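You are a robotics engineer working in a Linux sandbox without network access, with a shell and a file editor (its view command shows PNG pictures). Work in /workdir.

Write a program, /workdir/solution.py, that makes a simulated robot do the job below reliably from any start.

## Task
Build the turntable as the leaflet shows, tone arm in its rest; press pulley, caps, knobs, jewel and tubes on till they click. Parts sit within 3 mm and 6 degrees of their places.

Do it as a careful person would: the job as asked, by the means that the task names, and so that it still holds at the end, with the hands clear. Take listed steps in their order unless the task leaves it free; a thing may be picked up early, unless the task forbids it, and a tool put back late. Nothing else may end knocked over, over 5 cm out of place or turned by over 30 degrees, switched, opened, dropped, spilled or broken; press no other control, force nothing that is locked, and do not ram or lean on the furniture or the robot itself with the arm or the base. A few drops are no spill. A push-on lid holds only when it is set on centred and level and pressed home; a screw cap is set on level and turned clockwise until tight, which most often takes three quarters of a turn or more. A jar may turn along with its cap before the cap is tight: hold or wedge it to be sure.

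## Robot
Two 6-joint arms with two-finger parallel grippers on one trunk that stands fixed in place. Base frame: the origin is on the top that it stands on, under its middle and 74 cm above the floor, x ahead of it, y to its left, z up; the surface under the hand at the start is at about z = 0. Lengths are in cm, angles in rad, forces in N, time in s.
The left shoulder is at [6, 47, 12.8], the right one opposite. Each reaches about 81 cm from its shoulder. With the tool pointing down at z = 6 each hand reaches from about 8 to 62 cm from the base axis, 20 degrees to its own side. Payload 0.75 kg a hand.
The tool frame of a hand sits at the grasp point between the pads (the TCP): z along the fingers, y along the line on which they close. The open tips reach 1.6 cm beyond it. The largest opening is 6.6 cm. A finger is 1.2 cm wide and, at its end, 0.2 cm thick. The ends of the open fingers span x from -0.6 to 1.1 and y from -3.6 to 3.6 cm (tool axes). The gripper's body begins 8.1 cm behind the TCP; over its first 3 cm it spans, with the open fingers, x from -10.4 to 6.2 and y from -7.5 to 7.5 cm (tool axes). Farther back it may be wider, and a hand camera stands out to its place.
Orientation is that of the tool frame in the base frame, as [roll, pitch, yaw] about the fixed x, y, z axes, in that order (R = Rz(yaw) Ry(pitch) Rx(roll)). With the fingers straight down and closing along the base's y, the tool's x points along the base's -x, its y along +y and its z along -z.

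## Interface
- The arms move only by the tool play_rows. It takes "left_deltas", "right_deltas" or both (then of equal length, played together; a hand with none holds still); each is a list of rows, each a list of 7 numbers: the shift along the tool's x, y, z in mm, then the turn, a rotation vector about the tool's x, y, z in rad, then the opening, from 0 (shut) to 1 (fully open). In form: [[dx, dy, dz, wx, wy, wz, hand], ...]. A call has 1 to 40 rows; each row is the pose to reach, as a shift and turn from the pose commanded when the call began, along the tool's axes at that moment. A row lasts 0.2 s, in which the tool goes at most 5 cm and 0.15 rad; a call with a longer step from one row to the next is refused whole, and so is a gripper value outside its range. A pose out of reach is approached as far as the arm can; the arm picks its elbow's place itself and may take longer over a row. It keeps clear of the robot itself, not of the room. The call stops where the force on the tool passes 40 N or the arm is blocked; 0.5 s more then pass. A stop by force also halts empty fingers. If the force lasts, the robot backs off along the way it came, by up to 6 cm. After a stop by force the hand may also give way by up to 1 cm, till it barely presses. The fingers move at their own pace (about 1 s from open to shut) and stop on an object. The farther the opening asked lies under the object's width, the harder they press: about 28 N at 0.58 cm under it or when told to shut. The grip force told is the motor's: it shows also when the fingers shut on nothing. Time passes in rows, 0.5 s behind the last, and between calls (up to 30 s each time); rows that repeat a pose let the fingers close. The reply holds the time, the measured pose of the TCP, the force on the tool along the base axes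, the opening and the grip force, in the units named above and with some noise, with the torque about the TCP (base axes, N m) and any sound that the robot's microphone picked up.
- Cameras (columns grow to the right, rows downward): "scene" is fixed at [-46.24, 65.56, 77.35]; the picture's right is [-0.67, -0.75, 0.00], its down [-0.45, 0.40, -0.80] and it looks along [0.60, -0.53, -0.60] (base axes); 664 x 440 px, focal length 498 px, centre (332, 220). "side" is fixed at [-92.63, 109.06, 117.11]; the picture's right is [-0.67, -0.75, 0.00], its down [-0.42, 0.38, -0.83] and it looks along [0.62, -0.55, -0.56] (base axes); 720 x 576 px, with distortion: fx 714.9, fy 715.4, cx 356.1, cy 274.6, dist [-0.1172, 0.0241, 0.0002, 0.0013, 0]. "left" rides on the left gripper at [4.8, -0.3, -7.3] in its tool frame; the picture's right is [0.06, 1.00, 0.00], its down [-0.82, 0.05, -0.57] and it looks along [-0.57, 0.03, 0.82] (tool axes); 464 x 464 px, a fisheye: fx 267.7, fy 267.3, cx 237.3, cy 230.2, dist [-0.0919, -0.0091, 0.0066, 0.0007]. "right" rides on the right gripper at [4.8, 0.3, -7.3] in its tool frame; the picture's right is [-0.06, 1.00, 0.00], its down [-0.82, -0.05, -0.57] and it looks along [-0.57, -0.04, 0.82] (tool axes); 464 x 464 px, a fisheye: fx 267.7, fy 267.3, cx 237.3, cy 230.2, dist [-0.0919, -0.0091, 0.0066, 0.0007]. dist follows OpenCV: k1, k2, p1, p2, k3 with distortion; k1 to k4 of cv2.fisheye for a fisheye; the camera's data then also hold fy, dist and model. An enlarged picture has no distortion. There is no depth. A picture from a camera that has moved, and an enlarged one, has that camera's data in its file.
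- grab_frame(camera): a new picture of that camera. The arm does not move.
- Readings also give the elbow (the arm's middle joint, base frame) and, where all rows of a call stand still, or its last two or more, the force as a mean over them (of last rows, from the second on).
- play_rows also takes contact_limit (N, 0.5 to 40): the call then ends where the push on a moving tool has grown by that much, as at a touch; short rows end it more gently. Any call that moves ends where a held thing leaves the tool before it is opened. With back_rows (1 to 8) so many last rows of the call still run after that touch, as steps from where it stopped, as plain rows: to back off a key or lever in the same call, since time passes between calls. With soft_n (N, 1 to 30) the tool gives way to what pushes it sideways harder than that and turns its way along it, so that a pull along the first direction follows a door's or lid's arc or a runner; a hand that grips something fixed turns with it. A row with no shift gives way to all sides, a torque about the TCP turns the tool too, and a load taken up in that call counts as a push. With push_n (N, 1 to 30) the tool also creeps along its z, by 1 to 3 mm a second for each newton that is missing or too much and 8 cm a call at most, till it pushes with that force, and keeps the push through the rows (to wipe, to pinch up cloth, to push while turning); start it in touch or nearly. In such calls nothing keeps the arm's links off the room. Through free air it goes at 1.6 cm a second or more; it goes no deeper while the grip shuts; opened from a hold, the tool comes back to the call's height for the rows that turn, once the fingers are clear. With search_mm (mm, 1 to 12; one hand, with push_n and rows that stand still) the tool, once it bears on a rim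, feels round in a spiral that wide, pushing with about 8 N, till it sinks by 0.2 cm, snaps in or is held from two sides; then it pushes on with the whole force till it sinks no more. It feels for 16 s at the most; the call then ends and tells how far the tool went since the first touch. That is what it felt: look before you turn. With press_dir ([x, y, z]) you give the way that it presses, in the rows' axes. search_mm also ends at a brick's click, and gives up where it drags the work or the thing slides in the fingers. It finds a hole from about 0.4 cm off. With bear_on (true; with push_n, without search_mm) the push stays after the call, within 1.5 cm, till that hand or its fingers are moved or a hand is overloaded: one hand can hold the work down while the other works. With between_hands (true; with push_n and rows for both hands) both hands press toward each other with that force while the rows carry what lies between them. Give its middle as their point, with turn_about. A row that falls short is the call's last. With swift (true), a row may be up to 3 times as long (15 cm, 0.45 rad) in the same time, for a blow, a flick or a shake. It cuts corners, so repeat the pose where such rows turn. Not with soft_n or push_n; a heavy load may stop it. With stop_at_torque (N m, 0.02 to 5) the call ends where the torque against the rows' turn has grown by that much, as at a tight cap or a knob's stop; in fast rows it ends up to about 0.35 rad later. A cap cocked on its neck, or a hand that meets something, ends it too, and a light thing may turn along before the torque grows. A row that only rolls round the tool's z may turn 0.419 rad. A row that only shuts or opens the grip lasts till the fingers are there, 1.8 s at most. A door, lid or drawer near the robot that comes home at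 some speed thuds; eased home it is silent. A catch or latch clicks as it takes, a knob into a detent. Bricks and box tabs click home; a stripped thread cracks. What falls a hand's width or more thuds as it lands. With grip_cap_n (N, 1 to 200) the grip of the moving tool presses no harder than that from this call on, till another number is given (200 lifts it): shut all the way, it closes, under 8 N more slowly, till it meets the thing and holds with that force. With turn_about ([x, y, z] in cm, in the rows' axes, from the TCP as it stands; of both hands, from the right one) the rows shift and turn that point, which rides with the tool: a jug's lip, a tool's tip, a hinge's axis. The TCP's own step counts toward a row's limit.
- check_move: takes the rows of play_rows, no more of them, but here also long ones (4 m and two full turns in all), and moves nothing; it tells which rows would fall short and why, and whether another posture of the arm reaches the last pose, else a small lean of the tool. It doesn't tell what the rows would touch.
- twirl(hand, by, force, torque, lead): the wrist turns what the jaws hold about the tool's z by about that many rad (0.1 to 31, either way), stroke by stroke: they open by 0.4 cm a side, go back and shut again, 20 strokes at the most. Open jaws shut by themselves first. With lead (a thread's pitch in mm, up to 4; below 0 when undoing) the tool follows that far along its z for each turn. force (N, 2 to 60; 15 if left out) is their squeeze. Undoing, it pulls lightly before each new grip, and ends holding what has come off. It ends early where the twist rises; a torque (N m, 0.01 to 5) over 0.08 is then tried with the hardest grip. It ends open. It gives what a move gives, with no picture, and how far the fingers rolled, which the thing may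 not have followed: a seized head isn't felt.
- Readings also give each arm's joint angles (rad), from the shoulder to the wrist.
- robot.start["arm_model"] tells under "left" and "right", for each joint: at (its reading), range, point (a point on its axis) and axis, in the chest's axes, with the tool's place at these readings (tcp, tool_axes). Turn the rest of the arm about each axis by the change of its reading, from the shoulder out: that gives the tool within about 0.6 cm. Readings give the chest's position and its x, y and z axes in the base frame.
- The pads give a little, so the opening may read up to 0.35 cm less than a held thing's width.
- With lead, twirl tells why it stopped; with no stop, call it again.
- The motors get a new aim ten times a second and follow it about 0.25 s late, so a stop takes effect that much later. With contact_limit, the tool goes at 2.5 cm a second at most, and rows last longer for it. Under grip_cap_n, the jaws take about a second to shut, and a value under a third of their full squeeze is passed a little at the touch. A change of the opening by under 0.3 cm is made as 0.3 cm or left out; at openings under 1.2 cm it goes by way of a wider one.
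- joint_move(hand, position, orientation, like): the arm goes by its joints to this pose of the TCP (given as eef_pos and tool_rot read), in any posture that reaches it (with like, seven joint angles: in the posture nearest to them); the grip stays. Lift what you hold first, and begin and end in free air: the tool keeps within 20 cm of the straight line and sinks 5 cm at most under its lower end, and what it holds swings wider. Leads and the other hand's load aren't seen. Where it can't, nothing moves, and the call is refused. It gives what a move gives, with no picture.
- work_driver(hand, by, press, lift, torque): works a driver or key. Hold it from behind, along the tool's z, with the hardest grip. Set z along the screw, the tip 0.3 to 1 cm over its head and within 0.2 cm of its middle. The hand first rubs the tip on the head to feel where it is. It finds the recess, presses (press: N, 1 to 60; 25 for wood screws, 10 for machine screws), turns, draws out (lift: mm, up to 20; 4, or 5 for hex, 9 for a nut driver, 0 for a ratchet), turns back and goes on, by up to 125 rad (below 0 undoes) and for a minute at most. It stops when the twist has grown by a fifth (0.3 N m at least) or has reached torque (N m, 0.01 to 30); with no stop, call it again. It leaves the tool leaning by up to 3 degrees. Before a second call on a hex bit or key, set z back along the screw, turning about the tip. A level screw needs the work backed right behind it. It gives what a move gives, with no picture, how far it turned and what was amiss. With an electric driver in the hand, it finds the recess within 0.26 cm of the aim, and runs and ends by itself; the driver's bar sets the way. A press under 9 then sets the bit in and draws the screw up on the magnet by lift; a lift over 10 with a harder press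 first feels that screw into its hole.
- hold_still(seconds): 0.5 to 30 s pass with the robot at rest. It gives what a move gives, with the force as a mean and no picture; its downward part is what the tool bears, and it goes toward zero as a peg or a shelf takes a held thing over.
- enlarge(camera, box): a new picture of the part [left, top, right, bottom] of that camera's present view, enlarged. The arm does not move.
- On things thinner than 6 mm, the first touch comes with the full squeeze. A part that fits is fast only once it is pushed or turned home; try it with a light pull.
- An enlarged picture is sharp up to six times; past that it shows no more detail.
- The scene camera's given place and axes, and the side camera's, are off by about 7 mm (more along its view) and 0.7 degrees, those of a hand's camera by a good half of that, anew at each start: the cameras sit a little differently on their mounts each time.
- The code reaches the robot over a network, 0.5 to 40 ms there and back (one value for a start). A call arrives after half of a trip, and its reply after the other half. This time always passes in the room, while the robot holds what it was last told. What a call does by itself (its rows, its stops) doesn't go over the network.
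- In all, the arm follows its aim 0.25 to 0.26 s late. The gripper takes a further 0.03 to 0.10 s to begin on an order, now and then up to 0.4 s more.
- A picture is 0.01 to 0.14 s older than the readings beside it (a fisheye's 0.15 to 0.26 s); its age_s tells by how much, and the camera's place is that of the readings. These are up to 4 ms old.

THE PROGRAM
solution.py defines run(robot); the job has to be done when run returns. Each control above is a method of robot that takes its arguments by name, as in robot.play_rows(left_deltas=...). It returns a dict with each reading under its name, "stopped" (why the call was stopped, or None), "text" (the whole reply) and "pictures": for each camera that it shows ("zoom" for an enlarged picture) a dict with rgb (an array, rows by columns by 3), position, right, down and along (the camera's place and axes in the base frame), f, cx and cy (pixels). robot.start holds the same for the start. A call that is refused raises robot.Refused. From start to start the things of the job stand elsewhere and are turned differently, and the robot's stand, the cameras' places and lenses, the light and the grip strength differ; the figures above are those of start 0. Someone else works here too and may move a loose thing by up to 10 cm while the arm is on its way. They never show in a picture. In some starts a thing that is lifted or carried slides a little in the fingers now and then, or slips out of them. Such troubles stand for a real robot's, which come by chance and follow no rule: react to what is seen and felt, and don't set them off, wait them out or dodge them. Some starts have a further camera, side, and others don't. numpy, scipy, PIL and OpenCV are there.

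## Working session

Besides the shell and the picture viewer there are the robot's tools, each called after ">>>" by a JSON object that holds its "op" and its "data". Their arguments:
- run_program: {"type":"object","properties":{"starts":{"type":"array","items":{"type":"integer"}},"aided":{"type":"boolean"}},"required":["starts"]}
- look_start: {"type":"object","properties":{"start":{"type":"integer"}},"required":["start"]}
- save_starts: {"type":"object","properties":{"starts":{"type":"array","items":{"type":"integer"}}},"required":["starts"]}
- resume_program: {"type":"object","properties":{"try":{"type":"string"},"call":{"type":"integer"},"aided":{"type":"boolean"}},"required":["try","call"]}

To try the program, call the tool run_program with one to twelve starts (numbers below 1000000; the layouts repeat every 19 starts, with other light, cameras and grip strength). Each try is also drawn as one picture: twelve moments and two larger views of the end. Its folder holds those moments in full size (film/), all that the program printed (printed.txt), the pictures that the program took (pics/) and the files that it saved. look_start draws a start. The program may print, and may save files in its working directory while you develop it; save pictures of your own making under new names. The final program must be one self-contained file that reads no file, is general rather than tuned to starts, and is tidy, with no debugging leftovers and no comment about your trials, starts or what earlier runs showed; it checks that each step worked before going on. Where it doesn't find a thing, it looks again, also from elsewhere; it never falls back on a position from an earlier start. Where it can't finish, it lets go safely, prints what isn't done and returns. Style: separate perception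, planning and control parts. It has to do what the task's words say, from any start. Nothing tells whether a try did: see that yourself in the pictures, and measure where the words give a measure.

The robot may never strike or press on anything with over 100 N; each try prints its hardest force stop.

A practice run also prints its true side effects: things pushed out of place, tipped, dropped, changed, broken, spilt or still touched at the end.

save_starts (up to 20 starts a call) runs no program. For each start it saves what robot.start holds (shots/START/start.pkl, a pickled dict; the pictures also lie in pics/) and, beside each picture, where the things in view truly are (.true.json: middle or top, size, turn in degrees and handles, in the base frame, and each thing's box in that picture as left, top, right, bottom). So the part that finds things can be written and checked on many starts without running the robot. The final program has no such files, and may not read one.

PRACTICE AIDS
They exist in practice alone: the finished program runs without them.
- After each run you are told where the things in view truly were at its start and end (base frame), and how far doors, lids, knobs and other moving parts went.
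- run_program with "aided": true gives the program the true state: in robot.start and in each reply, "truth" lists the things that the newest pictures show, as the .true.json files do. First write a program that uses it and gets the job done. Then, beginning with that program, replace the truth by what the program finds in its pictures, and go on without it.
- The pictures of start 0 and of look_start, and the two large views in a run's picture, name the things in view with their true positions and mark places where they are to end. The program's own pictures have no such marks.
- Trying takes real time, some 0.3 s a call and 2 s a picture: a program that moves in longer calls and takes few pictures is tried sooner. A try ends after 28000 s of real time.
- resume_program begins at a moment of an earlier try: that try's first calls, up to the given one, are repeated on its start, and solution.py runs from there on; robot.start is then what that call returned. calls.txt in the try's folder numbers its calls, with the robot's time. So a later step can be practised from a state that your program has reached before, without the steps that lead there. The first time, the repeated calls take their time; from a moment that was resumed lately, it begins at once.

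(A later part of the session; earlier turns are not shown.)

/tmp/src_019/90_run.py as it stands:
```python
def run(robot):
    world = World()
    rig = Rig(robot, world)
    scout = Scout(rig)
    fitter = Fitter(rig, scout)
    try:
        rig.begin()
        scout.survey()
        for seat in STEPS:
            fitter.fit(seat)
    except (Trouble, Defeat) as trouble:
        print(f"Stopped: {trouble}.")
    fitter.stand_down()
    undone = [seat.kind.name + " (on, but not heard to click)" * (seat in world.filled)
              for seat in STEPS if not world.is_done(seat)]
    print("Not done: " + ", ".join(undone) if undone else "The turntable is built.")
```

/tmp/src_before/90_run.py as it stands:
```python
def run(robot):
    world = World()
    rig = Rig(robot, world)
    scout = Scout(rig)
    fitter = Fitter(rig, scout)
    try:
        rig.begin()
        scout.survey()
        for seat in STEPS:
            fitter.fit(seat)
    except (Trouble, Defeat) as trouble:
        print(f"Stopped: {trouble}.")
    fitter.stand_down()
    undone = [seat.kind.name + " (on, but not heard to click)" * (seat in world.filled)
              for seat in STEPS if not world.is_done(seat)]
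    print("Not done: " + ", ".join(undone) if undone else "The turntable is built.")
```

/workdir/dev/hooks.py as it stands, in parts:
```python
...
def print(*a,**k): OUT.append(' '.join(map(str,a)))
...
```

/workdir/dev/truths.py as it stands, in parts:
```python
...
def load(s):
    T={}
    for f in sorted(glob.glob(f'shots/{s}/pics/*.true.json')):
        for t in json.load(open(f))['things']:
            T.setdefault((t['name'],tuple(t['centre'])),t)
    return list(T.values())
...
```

```bash
cd /workdir && ls src dev && wc -l src/* && sed -n 1,60p solution.py
```

```text
dev:
aim.py
armfit.py
at.py
ba.py
brief.sh
build.sh
cal.py
calls.py
caltest.py
capfit.py
cm.py
downs.py
dr.py
drop2.sh
drops.py
droptest.py
ed.py
ends.py
fall.py
fallpic.py
fallshow.py
fh.py
hooks.py
hov.py
inq.py
inq2.py
inqeval.py
inqeval.sh
inqshow.py
inqsum.py
lib0.py
mkinq.py
model0.py
mont.py
paints.py
partfit.py
planall.py
plantest.py
recdata.py
rectest.py
res.py
ringscan.py
rl.py
sec.sh
st.py
sv.py
ta.sh
touch2.sh
touchtest.py
truths.py
viz.py
vs.py
wall.py

src:
00_head.py
10_geometry.py
15_kit.py
18_arm.py
20_hand.py
22_room.py
30_picture.py
35_calibration.py
38_view.py
39_parts.py
50_routes.py
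55_moves.py
60_control.py
65_rig.py
70_scout.py
80_fitter.py
90_run.py
    27 src/00_head.py
   280 src/10_geometry.py
   297 src/15_kit.py
    75 src/18_arm.py
    28 src/20_hand.py
   171 src/22_room.py
   193 src/30_picture.py
    93 src/35_calibration.py
   230 src/38_view.py
   334 src/39_parts.py
   223 src/50_routes.py
   309 src/55_moves.py
   165 src/60_control.py
   101 src/65_rig.py
   222 src/70_scout.py
   322 src/80_fitter.py
    17 src/90_run.py
  3087 total
"""Builds the turntable kit in the order of its leaflet.

Models:      the shapes of the plinth, the parts, the arms and the furniture.
Perception:  fits those shapes to the edges in the hand cameras' pictures. Views of the plinth calibrate the arms.
Planning:    chooses arm, hold and route for each part, with a stop on the table if it has to change hands or turn over.
Control:     looks round, takes each part, guides it onto its seat, presses the push fits till they click and checks
             the other parts by sight. A part that has been moved or lost is looked for again.

Lengths are in cm, angles in rad and forces in N. Poses are 4 x 4 matrices, in the base frame unless said otherwise.
"""

import bisect
import collections
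import copy
import functools
import itertools
import math
import re
from dataclasses import dataclass, field

import cv2
import numpy as np
from scipy.optimize import least_squares
from scipy.spatial import ConvexHull
from scipy.spatial.transform import Rotation


# =============================================================================
# Geometry: poses, and the three kinds of solid that everything is described with
# =============================================================================

UP = np.array([0.0, 0.0, 1.0])


def rot(vector):
    return Rotation.from_rotvec(vector).as_matrix()


def rotvec(matrix):
    return Rotation.from_matrix(matrix).as_rotvec()


def rot_y(angle):
    c, s = math.cos(angle), math.sin(angle)
    return np.array([[c, 0.0, s], [0.0, 1.0, 0.0], [-s, 0.0, c]])


def rot_z(angle):
    c, s = math.cos(angle), math.sin(angle)
    return np.array([[c, -s, 0.0], [s, c, 0.0], [0.0, 0.0, 1.0]])


def pose(position=(0.0, 0.0, 0.0), rotation=None):
    T = np.eye(4)
    T[:3, 3] = position
    if rotation is not None:
        T[:3, :3] = rotation
    return T
```

>>> {"op": "run_program", "data": {"starts": [130,131,132,133,134,135,136]}}

```text
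start 130: the program ran to its end; ended at 972 s after 509 calls; force stops 0; side effects: none; picture: runs/062_start130/film.png
truly, at the start (base frame, cm): turntable plinth middle [29.8, -5.7, 5.5], turned 10.0 degrees; motor middle [43.6, 15.0, 2.3], turned 168.0 degrees; idler wheel middle [23.0, 29.8, 0.5], turned 167.0 degrees; thrust bearing middle [19.8, 38.6, 0.6], turned 82.0 degrees; drive drum middle [40.4, 27.2, 1.3], turned -107.0 degrees; platter middle [38.4, 45.6, 1.9], turned -162.0 degrees; counterweight middle [10.1, -35.0, 0.7], turned 123.0 degrees; arm rest middle [33.9, -55.1, 2.9], turned 112.0 degrees; arm pillar middle [5.3, -12.1, 2.9], turned -112.0 degrees; capacitor middle [30.2, -34.1, 1.9], turned -80.0 degrees; tone arm middle [32.3, -23.9, 1.6], turned -92.0 degrees; motor pulley middle [40.2, -27.9, 0.7], turned 68.0 degrees; idler cap middle [49.3, -25.4, 0.6], turned -145.0 degrees; spindle cap middle [53.9, -37.5, 0.7], turned -104.0 degrees; lamp jewel middle [17.9, -26.0, 0.7], turned 89.0 degrees; plain knob middle [29.2, -44.1, 0.9], turned -92.0 degrees
truly, at the end (base frame, cm): turntable plinth middle [29.8, -5.9, 5.5], turned 10.0 degrees; motor middle [17.1, -7.7, 4.5], turned 72.0 degrees; idler wheel middle [18.4, -5.5, 6.5], turned 56.0 degrees; thrust bearing middle [22.8, -6.6, 5.2], turned -58.0 degrees; drive drum middle [22.8, -6.6, 7.0], turned -127.0 degrees; platter middle [22.8, -6.7, 8.1], turned 116.0 degrees; counterweight middle [34.3, 3.9, 11.0], turned -47.0 degrees; arm rest middle [36.6, -8.2, 7.5], turned -170.0 degrees; arm pillar middle [34.9, 0.6, 7.5], turned -141.0 degrees; capacitor middle [29.4, 3.0, 6.5], turned -117.0 degrees; tone arm middle [35.9, -4.8, 10.1], turned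 11.0 degrees; motor pulley middle [17.1, -7.7, 6.5], turned 90.0 degrees; idler cap middle [18.4, -5.5, 7.5], turned -161.0 degrees; spindle cap middle [22.8, -6.6, 10.8], turned -49.0 degrees; lamp jewel middle [33.2, -14.4, 5.5], turned 98.0 degrees; plain knob middle [44.1, -7.1, 5.7], turned -52.0 degrees
The turntable is built.

start 131: the program ran to its end; ended at 988 s after 532 calls; force stops 0; side effects: none; picture: runs/062_start131/film.png
truly, at the start (base frame, cm): turntable plinth middle [31.7, 7.5, 5.5], turned -95.0 degrees; motor middle [12.1, 22.2, 2.3], turned -43.0 degrees; idler wheel middle [40.2, 57.0, 0.5], turned 82.0 degrees; thrust bearing middle [14.1, 62.3, 0.6], turned -171.0 degrees; drive drum middle [22.2, 36.2, 1.3], turned 59.0 degrees; platter middle [38.6, 39.2, 1.9], turned -86.0 degrees; counterweight middle [19.5, -40.3, 0.7], turned 48.0 degrees; arm rest middle [36.9, -33.1, 2.9], turned -143.0 degrees; arm pillar middle [14.9, -34.1, 2.9], turned 102.0 degrees; capacitor middle [58.4, -22.9, 1.9], turned -48.0 degrees; tone arm middle [36.8, -17.2, 1.6], turned -96.0 degrees; motor pulley middle [24.6, -41.6, 0.7], turned 45.0 degrees; idler cap middle [11.6, -7.3, 0.6], turned -166.0 degrees; spindle cap middle [51.7, -16.7, 0.7], turned 45.0 degrees; lamp jewel middle [44.0, -32.6, 0.7], turned -40.0 degrees; plain knob middle [50.6, -39.2, 0.9], turned 111.0 degrees
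truly, at the end (base frame, cm): turntable plinth middle [31.6, 7.5, 5.5], turned -95.0 degrees; motor middle [33.4, 20.2, 4.5], turned -33.0 degrees; idler wheel middle [35.1, 18.3, 6.5], turned -13.0 degrees; thrust bearing middle [32.8, 14.4, 5.2], turned 50.0 degrees; drive drum middle [32.8, 14.4, 7.0], turned 9.0 degrees; platter middle [32.8, 14.3, 8.1], turned -122.0 degrees; counterweight middle [39.8, 0.5, 11.0], turned -139.0 degrees; arm rest middle [27.5, 1.6, 7.5], turned -96.0 degrees; arm pillar middle [36.5, 0.8, 7.5], turned -22.0 degrees; capacitor middle [40.3, 5.5, 6.5], turned -23.0 degrees; tone arm middle [31.0, 1.3, 10.1], turned -95.0 degrees; motor pulley middle [33.4, 20.2, 6.5], turned 157.0 degrees; idler cap middle [35.1, 18.3, 7.5], turned -171.0 degrees; spindle cap middle [32.8, 14.4, 10.8], turned -155.0 degrees; lamp jewel middle [22.5, 6.5, 5.5], turned -90.0 degrees; plain knob middle [22.2, -5.5, 5.7], turned -175.0 degrees
The turntable is built.

start 132: the program ran to its end; ended at 1053 s after 571 calls; force stops 0; side effects: none; picture: runs/062_start132/film.png
truly, at the start (base frame, cm): turntable plinth middle [32.0, 8.0, 5.5], turned -90.0 degrees; motor middle [23.2, 38.4, 2.3], turned 164.0 degrees; idler wheel middle [24.8, 57.2, 0.5], turned 166.0 degrees; thrust bearing middle [18.5, 44.2, 0.6], turned 64.0 degrees; drive drum middle [15.6, 18.6, 1.3], turned 78.0 degrees; platter middle [44.4, 41.6, 1.9], turned -93.0 degrees; counterweight middle [10.6, -30.6, 0.7], turned -37.0 degrees; arm rest middle [36.0, -12.8, 2.9], turned -5.0 degrees; arm pillar middle [22.2, -12.5, 2.9], turned 78.0 degrees; capacitor middle [16.7, -29.8, 1.9], turned -21.0 degrees; tone arm middle [43.0,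 -20.9, 1.6], turned -15.0 degrees; motor pulley middle [27.5, -29.2, 0.7], turned 32.0 degrees; idler cap middle [21.5, -23.8, 0.6], turned -120.0 degrees; spindle cap middle [34.0, -38.5, 0.7], turned -175.0 degrees; lamp jewel middle [55.2, -18.6, 0.7], turned 12.0 degrees; plain knob middle [25.7, -38.1, 0.9], turned 53.0 degrees
truly, at the end (base frame, cm): turntable plinth middle [31.9, 8.0, 5.5], turned -90.0 degrees; idler wheel middle [34.4, 19.2, 6.5], turned 60.0 degrees; drive drum middle [32.4, 15.0, 7.0], turned 32.0 degrees; platter middle [32.5, 15.1, 8.1], turned -122.0 degrees; counterweight middle [40.7, 1.9, 11.0], turned 83.0 degrees; arm rest middle [28.4, 1.9, 7.5], turned 90.0 degrees; arm pillar middle [37.4, 1.8, 7.5], turned 76.0 degrees; capacitor middle [40.7, 6.9, 6.5], turned -81.0 degrees; tone arm middle [31.9, 1.8, 10.1], turned -90.0 degrees; motor pulley middle [32.5, 20.8, 6.5], turned 137.0 degrees; idler cap middle [34.4, 19.2, 7.5], turned -92.0 degrees; spindle cap middle [32.5, 15.0, 10.8], turned -55.0 degrees; lamp jewel middle [22.9, 6.3, 5.5], turned 12.0 degrees; plain knob middle [23.7, -5.7, 5.7], turned 97.0 degrees; plain knob middle [28.1, -5.7, 5.7], turned 25.0 degrees; plain knob middle [23.7, 23.0, 5.7], turned -68.0 degrees
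The turntable is built.

start 133: the program ran to its end; ended at 1211 s after 628 calls; force stops 0; side effects: none; picture: runs/062_start133/film.png
truly, at the start (base frame, cm): turntable plinth middle [18.4, 12.8, 5.5], turned 90.0 degrees; motor middle [17.5, 34.6, 2.3], turned -9.0 degrees; idler wheel middle [24.7, 34.4, 0.5], turned -136.0 degrees; thrust bearing middle [28.4, 52.9, 0.6], turned -111.0 degrees; drive drum middle [19.4, 49.2, 1.3], turned 63.0 degrees; platter middle [51.3, 42.2, 1.9], turned -96.0 degrees; counterweight middle [36.0, 5.9, 0.7], turned 77.0 degrees; arm rest middle [26.9, -30.4, 2.9], turned -171.0 degrees; arm pillar middle [47.6, -10.2, 2.9], turned 26.0 degrees; capacitor middle [47.4, -2.2, 1.9], turned 170.0 degrees; tone arm middle [46.9, -41.3, 1.6], turned 18.0 degrees; motor pulley middle [22.2, -48.4, 0.7], turned 68.0 degrees; idler cap middle [39.7, -10.5, 0.6], turned -20.0 degrees; spindle cap middle [22.2, -39.1, 0.7], turned 119.0 degrees; lamp jewel middle [26.4, -35.9, 0.7], turned 146.0 degrees; plain knob middle [25.7, -7.3, 0.9], turned -2.0 degrees
truly, at the end (base frame, cm): turntable plinth middle [18.4, 12.8, 5.5], turned 91.0 degrees; motor middle [18.0, 0.0, 4.5], turned -39.0 degrees; idler wheel middle [16.0, 1.7, 6.5], turned 180.0 degrees; thrust bearing middle [17.9, 5.8, 5.2], turned 145.0 degrees; drive drum middle [18.0, 5.8, 7.0], turned -12.0 degrees; platter middle [17.9, 5.8, 8.1], turned -171.0 degrees; counterweight middle [9.5, 18.9, 11.0], turned 119.0 degrees; arm rest middle [21.9, 19.0, 7.5], turned -90.0 degrees; arm pillar middle [12.8, 18.9, 7.5], turned 11.0 degrees; capacitor middle [9.6, 14.0, 6.5], turned -145.0 degrees; tone arm middle [18.3, 19.0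, 10.1], turned 91.0 degrees; motor pulley middle [18.0, 0.0, 6.5], turned 173.0 degrees; idler cap middle [16.1, 1.7, 7.6], turned 25.0 degrees; spindle cap middle [18.0, 5.8, 10.8], turned 88.0 degrees; lamp jewel middle [27.4, 14.7, 5.5], turned -126.0 degrees; plain knob middle [26.8, -2.0, 5.7], turned -32.0 degrees
The turntable is built.

start 134: the program ran to its end; ended at 1039 s after 582 calls; force stops 0; side effects: none; picture: runs/062_start134/film.png
truly, at the start (base frame, cm): turntable plinth middle [31.6, -2.3, 5.5], turned -92.0 degrees; motor middle [23.4, 26.9, 2.3], turned -127.0 degrees; idler wheel middle [14.6, 2.2, 0.5], turned 172.0 degrees; thrust bearing middle [16.2, 26.1, 0.6], turned -74.0 degrees; drive drum middle [16.9, 35.8, 1.3], turned 58.0 degrees; platter middle [41.1, 33.9, 1.9], turned -103.0 degrees; counterweight middle [8.5, -15.9, 0.7], turned 97.0 degrees; arm rest middle [55.0, -29.9, 2.9], turned -40.0 degrees; arm pillar middle [35.4, -32.5, 2.9], turned 100.0 degrees; capacitor middle [9.5, -20.4, 1.9], turned 125.0 degrees; tone arm middle [24.4, -40.0, 1.6], turned -171.0 degrees; motor pulley middle [8.4, -34.3, 0.7], turned 110.0 degrees; idler cap middle [34.4, -51.9, 0.6], turned 56.0 degrees; spindle cap middle [60.2, -29.3, 0.7], turned -126.0 degrees; lamp jewel middle [44.7, -24.7, 0.7], turned 111.0 degrees; plain knob middle [41.3, -29.6, 0.9], turned 76.0 degrees
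truly, at the end (base frame, cm): turntable plinth middle [31.6, -2.3, 5.5], turned -93.0 degrees; motor middle [32.7, 10.5, 4.5], turned -144.0 degrees; idler wheel middle [34.5, 8.8, 6.5], turned 169.0 degrees; thrust bearing middle [32.4, 4.7, 5.2], turned -93.0 degrees; drive drum middle [32.4, 4.7, 7.0], turned 25.0 degrees; platter middle [32.4, 4.7, 8.1], turned -151.0 degrees; counterweight middle [40.1, -8.8, 11.0], turned 21.0 degrees; arm rest middle [27.8, -8.3, 7.5], turned 87.0 degrees; arm pillar middle [36.8, -8.7, 7.5], turned 130.0 degrees; capacitor middle [40.3, -3.9, 6.5], turned 32.0 degrees; tone arm middle [31.3, -8.4, 10.1], turned -92.0 degrees; motor pulley middle [32.7, 10.5, 6.5], turned 153.0 degrees; spindle cap middle [32.4, 4.7, 10.8], turned -128.0 degrees; lamp jewel middle [22.6, -3.7, 5.5], turned 167.0 degrees; plain knob middle [24.0, 13.0, 5.7], turned 134.0 degrees; plain knob middle [22.8, -15.7, 5.7], turned -66.0 degrees
The turntable is built.

start 135: the program ran to its end; ended at 981 s after 538 calls; force stops 0; side effects: none; picture: runs/062_start135/film.png
truly, at the start (base frame, cm): turntable plinth middle [31.1, -3.8, 5.5], turned -91.0 degrees; motor middle [16.2, 38.2, 2.3], turned 115.0 degrees; idler wheel middle [30.5, 29.4, 0.5], turned 177.0 degrees; thrust bearing middle [17.0, 27.1, 0.6], turned 73.0 degrees; drive drum middle [29.9, 49.8, 1.3], turned -73.0 degrees; platter middle [44.4, 30.3, 1.9], turned -6.0 degrees; counterweight middle [13.4, -3.9, 0.7], turned -110.0 degrees; arm rest middle [33.7, -53.2, 2.9], turned -1.0 degrees; arm pillar middle [19.6, -28.1, 2.9], turned 175.0 degrees; capacitor middle [22.5, -34.9, 1.9], turned -19.0 degrees; tone arm middle [34.2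, -24.4, 1.6], turned -91.0 degrees; motor pulley middle [31.7, -38.0, 0.7], turned -148.0 degrees; idler cap middle [36.3, -44.9, 0.6], turned -105.0 degrees; spindle cap middle [37.7, -40.7, 0.7], turned 90.0 degrees; lamp jewel middle [30.2, -46.5, 0.7], turned -111.0 degrees; plain knob middle [38.2, -31.0, 0.9], turned 41.0 degrees
truly, at the end (base frame, cm): turntable plinth middle [31.0, -3.7, 5.5], turned -91.0 degrees; motor middle [31.8, 9.1, 4.5], turned 99.0 degrees; idler wheel middle [33.6, 7.4, 6.5], turned 130.0 degrees; thrust bearing middle [31.6, 3.3, 5.2], turned 58.0 degrees; drive drum middle [31.6, 3.2, 7.0], turned -149.0 degrees; platter middle [31.6, 3.3, 8.1], turned -37.0 degrees; counterweight middle [39.7, -10.0, 11.0], turned 174.0 degrees; arm rest middle [27.4, -9.9, 7.5], turned 89.0 degrees; arm pillar middle [36.4, -10.0, 7.5], turned 159.0 degrees; capacitor middle [39.8, -5.0, 6.5], turned -6.0 degrees; tone arm middle [30.9, -9.9, 10.1], turned -91.0 degrees; motor pulley middle [31.8, 9.1, 6.5], turned 49.0 degrees; idler cap middle [33.6, 7.4, 7.5], turned -62.0 degrees; spindle cap middle [31.6, 3.3, 10.8], turned 134.0 degrees; lamp jewel middle [22.0, -5.4, 5.5], turned -22.0 degrees; plain knob middle [23.0, 11.3, 5.7], turned 86.0 degrees
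The turntable is built.

start 136: the program ran to its end; ended at 1189 s after 617 calls; force stops 0; side effects: none; picture: runs/062_start136/film.png
truly, at the start (base frame, cm): turntable plinth middle [30.0, 13.2, 5.5], turned -88.0 degrees; motor middle [13.0, 11.6, 2.3], turned -114.0 degrees; idler wheel middle [8.5, 35.1, 0.5], turned -22.0 degrees; thrust bearing middle [13.9, 69.9, 0.6], turned 71.0 degrees; drive drum middle [10.0, 26.0, 1.3], turned -65.0 degrees; platter middle [32.1, 55.2, 1.9], turned 12.0 degrees; counterweight middle [28.1, -16.4, 0.7], turned -57.0 degrees; arm rest middle [36.4, -10.7, 2.9], turned -108.0 degrees; arm pillar middle [17.4, -35.7, 2.9], turned -147.0 degrees; capacitor middle [43.6, -11.9, 1.9], turned 98.0 degrees; tone arm middle [22.1, -7.5, 1.6], turned -93.0 degrees; motor pulley middle [34.5, -17.0, 0.7], turned 150.0 degrees; idler cap middle [54.2, -16.2, 0.6], turned 130.0 degrees; spindle cap middle [15.7, -27.4, 0.7], turned -48.0 degrees; lamp jewel middle [20.0, -22.0, 0.7], turned 141.0 degrees; plain knob middle [8.4, 4.4, 0.9], turned 167.0 degrees
truly, at the end (base frame, cm): turntable plinth middle [30.0, 13.2, 5.5], turned -88.0 degrees; motor middle [30.0, 26.0, 4.5], turned -97.0 degrees; idler wheel middle [32.0, 24.4, 6.5], turned 55.0 degrees; thrust bearing middle [30.3, 20.2, 5.2], turned -60.0 degrees; drive drum middle [30.2, 20.2, 7.0], turned -63.0 degrees; platter middle [30.3, 20.2, 8.1], turned -46.0 degrees; counterweight middle [39.0, 7.3, 11.0], turned -85.0 degrees; arm rest middle [26.7, 6.8, 7.5], turned -88.0 degrees; arm pillar middle [35.7, 7.2, 7.5], turned 113.0 degrees; capacitor middle [38.8, 12.3, 6.5], turned 130.0 degrees; tone arm middle [30.3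, 6.9, 10.1], turned -87.0 degrees; motor pulley middle [30.0, 26.0, 6.5], turned -178.0 degrees; idler cap middle [32.0, 24.4, 7.5], turned -108.0 degrees; spindle cap middle [30.3, 20.2, 10.8], turned -152.0 degrees; lamp jewel middle [21.1, 11.1, 5.5], turned 113.0 degrees; plain knob middle [21.2, 27.8, 5.7], turned 125.0 degrees
The turntable is built.
```

```bash
cd /workdir && cat dev/ends.py; python3 dev/ends.py 062; for d in runs/062_*; do echo $d; cat $d/printed.txt; done; ls runs/062_start130; python3 -c "
from PIL import Image; print(Image.open('/tmp/a.png').size)"
```

```text
import cv2,numpy as np,glob,sys,re,json
ims=[]
for d in [x for r in sys.argv[1:] for x in sorted(glob.glob(f'/workdir/runs/{r}_start*'))]:
    P=sorted(glob.glob(d+'/pics/*_zoom.png'),key=lambda p:int(re.findall(r'(\d+)_zoom',p)[0]))[-6:]
    F=[json.load(open(p[:-3]+'json'))['f'] for p in P]; p=P[-3:][int(np.argmin(F[-3:]))]
    im=cv2.resize(cv2.imread(p),(330,330),interpolation=cv2.INTER_AREA); cv2.putText(im,d.split('start')[1],(4,18),0,.6,(0,255,255),2); ims.append(im)
ims+=[ims[0]*0]*(-len(ims)%4); cv2.imwrite('/tmp/a.png',np.vstack([np.hstack(ims[i:i+4]) for i in range(0,len(ims),4)]))
runs/062_start130
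The turntable is built.
runs/062_start131
The turntable is built.
runs/062_start132
The turntable is built.
runs/062_start133
The turntable is built.
runs/062_start134
The turntable is built.
runs/062_start135
The turntable is built.
runs/062_start136
The turntable is built.
calls.txt
film
film.png
pics
printed.txt
solution.py
(1320, 660)
```

View /tmp/a.png

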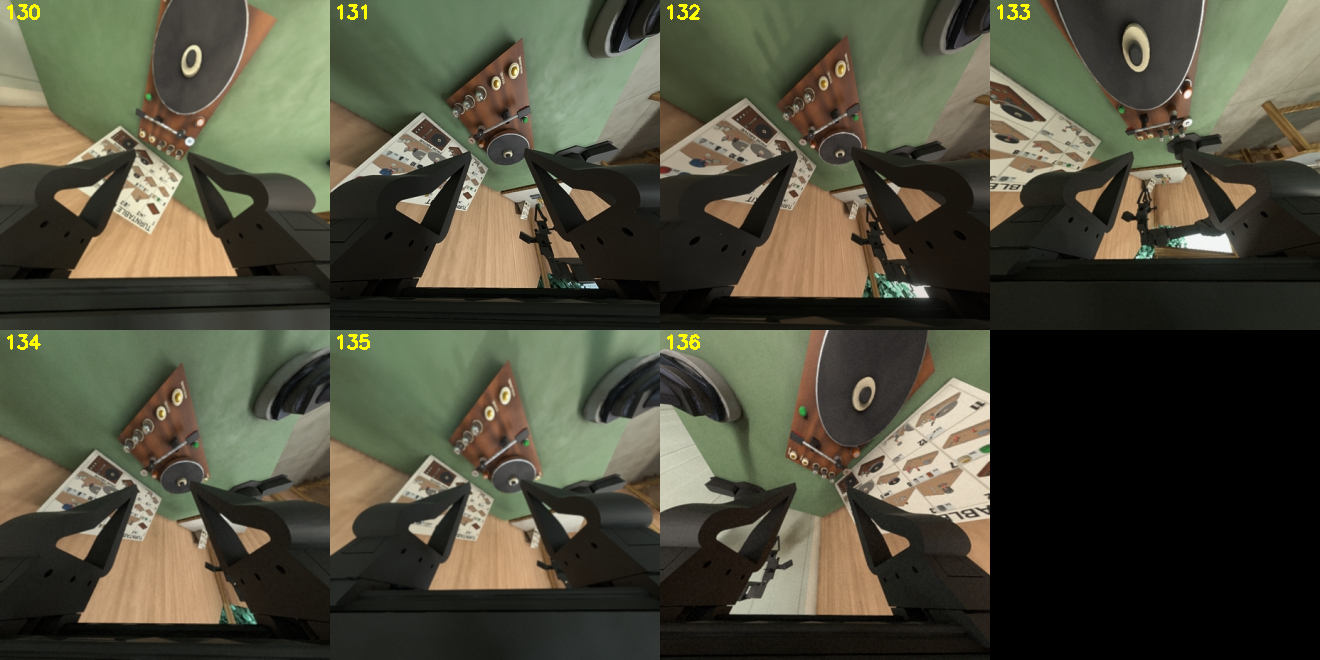

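```bash
cd /workdir && ls runs/062_start130/film; python3 -c "
from PIL import Image; print(Image.open('runs/062_start130/film.png').size)"; ls runs/062_start130/pics | tail -8; head -5 runs/062_start130/calls.txt | cut -c1-300; for d in runs/062_*; do echo $d clicks: $(grep -ci click $d/calls.txt) thuds: $(grep -ci thud $d/calls.txt) left: $(grep -ciE "left the|slip|leaves" $d/calls.txt); done
```

```text
00_0s.png
01_29s.png
02_72s.png
03_136s.png
04_178s.png
05_237s.png
06_300s.png
07_373s.png
08_462s.png
09_644s.png
10_795s.png
11_972s.png
(1280, 1000)
551_left.json
551_left.png
552_zoom.json
552_zoom.png
554_left.json
554_left.png
555_zoom.json
555_zoom.png
1 1.1 s joint_move
2 2.1 s joint_move
3 6.0 s play_rows
4 6.0 s grab_frame
5 9.5 s play_rows
runs/062_start130 clicks: 0 thuds: 0 left: 0
runs/062_start131 clicks: 0 thuds: 0 left: 0
runs/062_start132 clicks: 0 thuds: 0 left: 0
runs/062_start133 clicks: 0 thuds: 0 left: 0
runs/062_start134 clicks: 0 thuds: 0 left: 0
runs/062_start135 clicks: 0 thuds: 0 left: 0
runs/062_start136 clicks: 0 thuds: 0 left: 0
```

View /workdir/runs/062_start133/film.png

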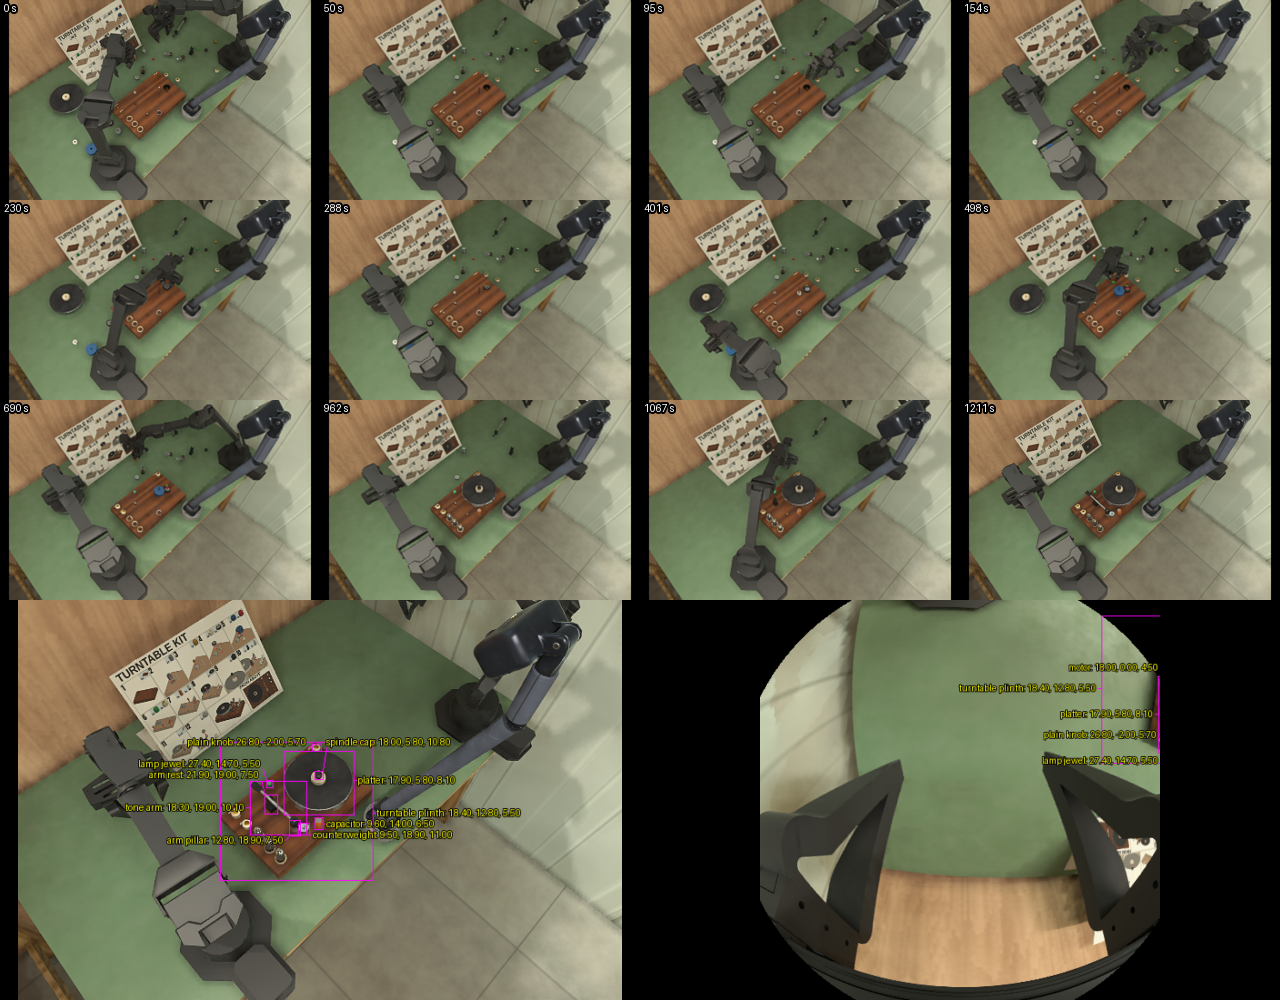

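```bash
cd /workdir && cat > /tmp/last.py <<'E'
import cv2,numpy as np,glob,json
mid={130:(29.8,-5.9),131:(31.6,7.5),132:(31.9,8),133:(18.4,12.8),134:(31.6,-2.3),135:(31,-3.7),136:(30,13.2)}
ims=[]
for s,m in mid.items():
    d=f'runs/062_start{s}'
    im=cv2.imread(sorted(glob.glob(d+'/film/*.png'))[-1])
    js=sorted(glob.glob(d+'/pics/*scene.json')) or ['start0/pics/000_scene.json']
    c=json.load(open(js[0]))
    v=np.array([*m,6])-c['position']; z=v@c['along']
    k=im.shape[1]/(2*c['cx'])
    u=(c['cx']+c['f']*(v@c['right'])/z)*k; w=(c['cy']+c['f']*(v@c['down'])/z)*k
    r=int(c['f']*k*21/z)
    p=cv2.getRectSubPix(im,(2*r,2*r),(float(u),float(w)))
    p=cv2.resize(p,(440,440),interpolation=cv2.INTER_CUBIC); cv2.putText(p,str(s),(4,20),0,.7,(0,255,255),2); ims.append(p)
ims.append(ims[0]*0)
cv2.imwrite('/tmp/b.png',np.vstack([np.hstack(ims[:4]),np.hstack(ims[4:])]))
E
python3 /tmp/last.py; cat src/90_run.py; grep -n "print(" solution.py
```

```text
def run(robot):
    """Builds the turntable, clears the hands and tells what is not done."""
    world = World()
    rig = Rig(robot, world)
    scout = Scout(rig)
    fitter = Fitter(rig, scout)
    try:
        rig.begin()
        scout.survey()
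        for seat in STEPS:
            fitter.fit(seat)
    except Exception as trouble:     # whatever ends the work, the hands are still to be cleared
        print(f"Stopped: {trouble}.")
    fitter.stand_down()
    undone = [seat.kind.name + " (on, but not heard to click)" * (seat in world.filled)
              for seat in STEPS if not world.is_done(seat)]
    print("Not done: " + ", ".join(undone) if undone else "The turntable is built.")
2552:            print(f"A viewpoint is left out: {trouble}")
2793:                print(f"{seat.kind.name}: {trouble}; trying again")
3034:            print("The tone arm is out of its rest; putting it back")
3068:                print(f"While clearing the hands: {trouble}")
3083:        print(f"Stopped: {trouble}.")
3087:    print("Not done: " + ", ".join(undone) if undone else "The turntable is built.")
```

View /tmp/b.png

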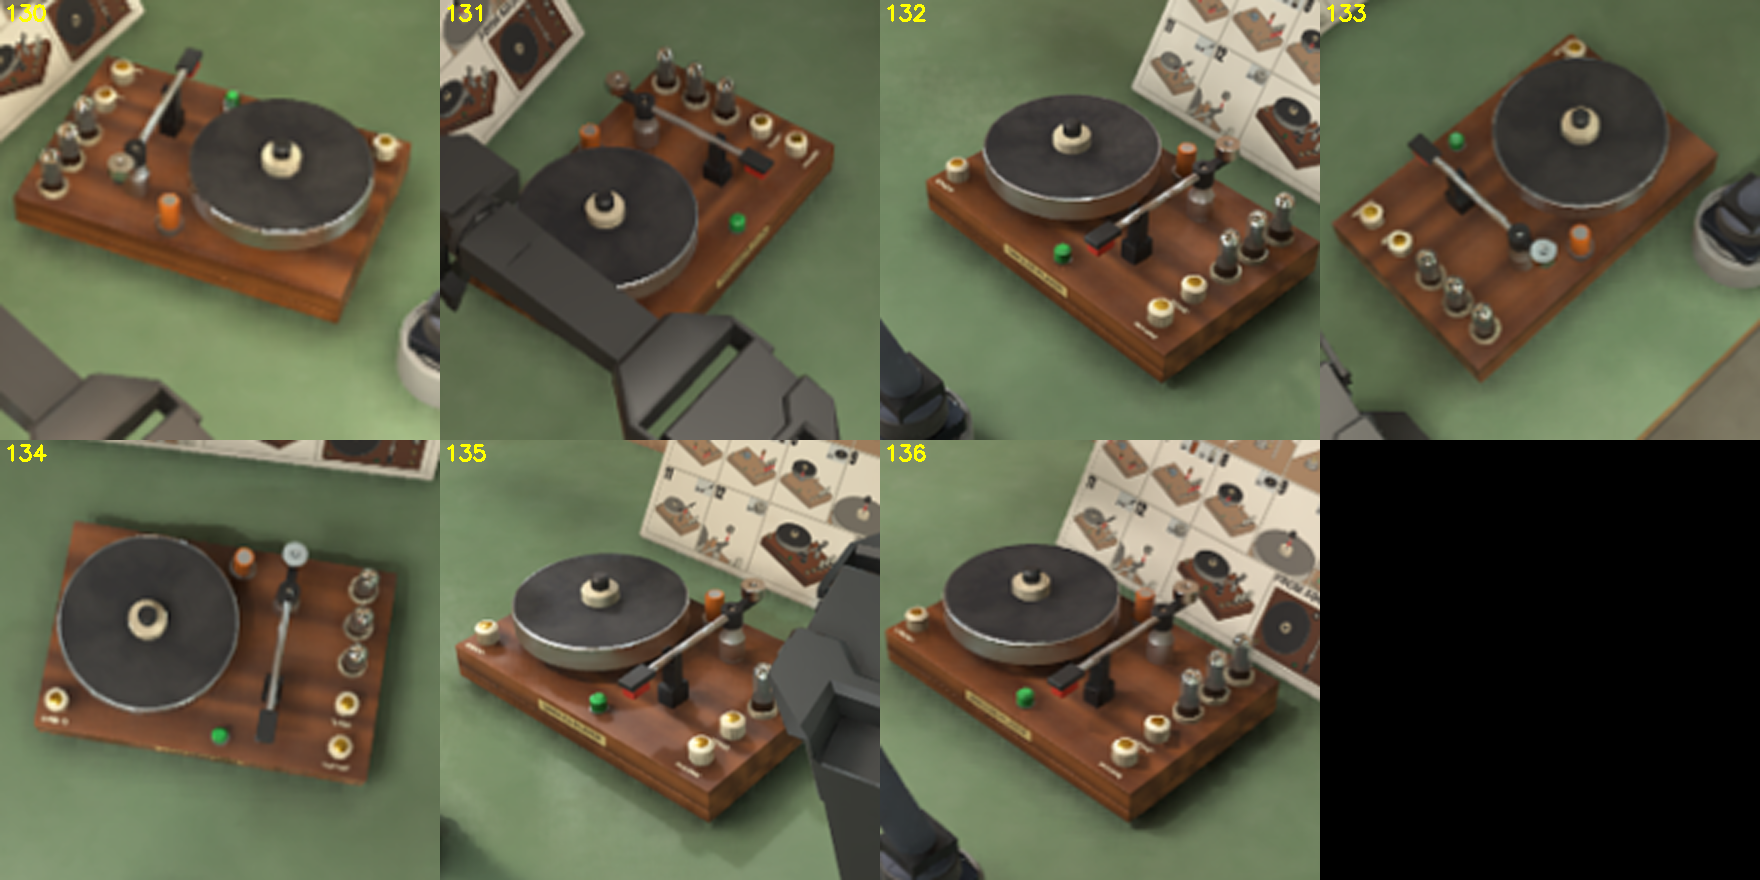

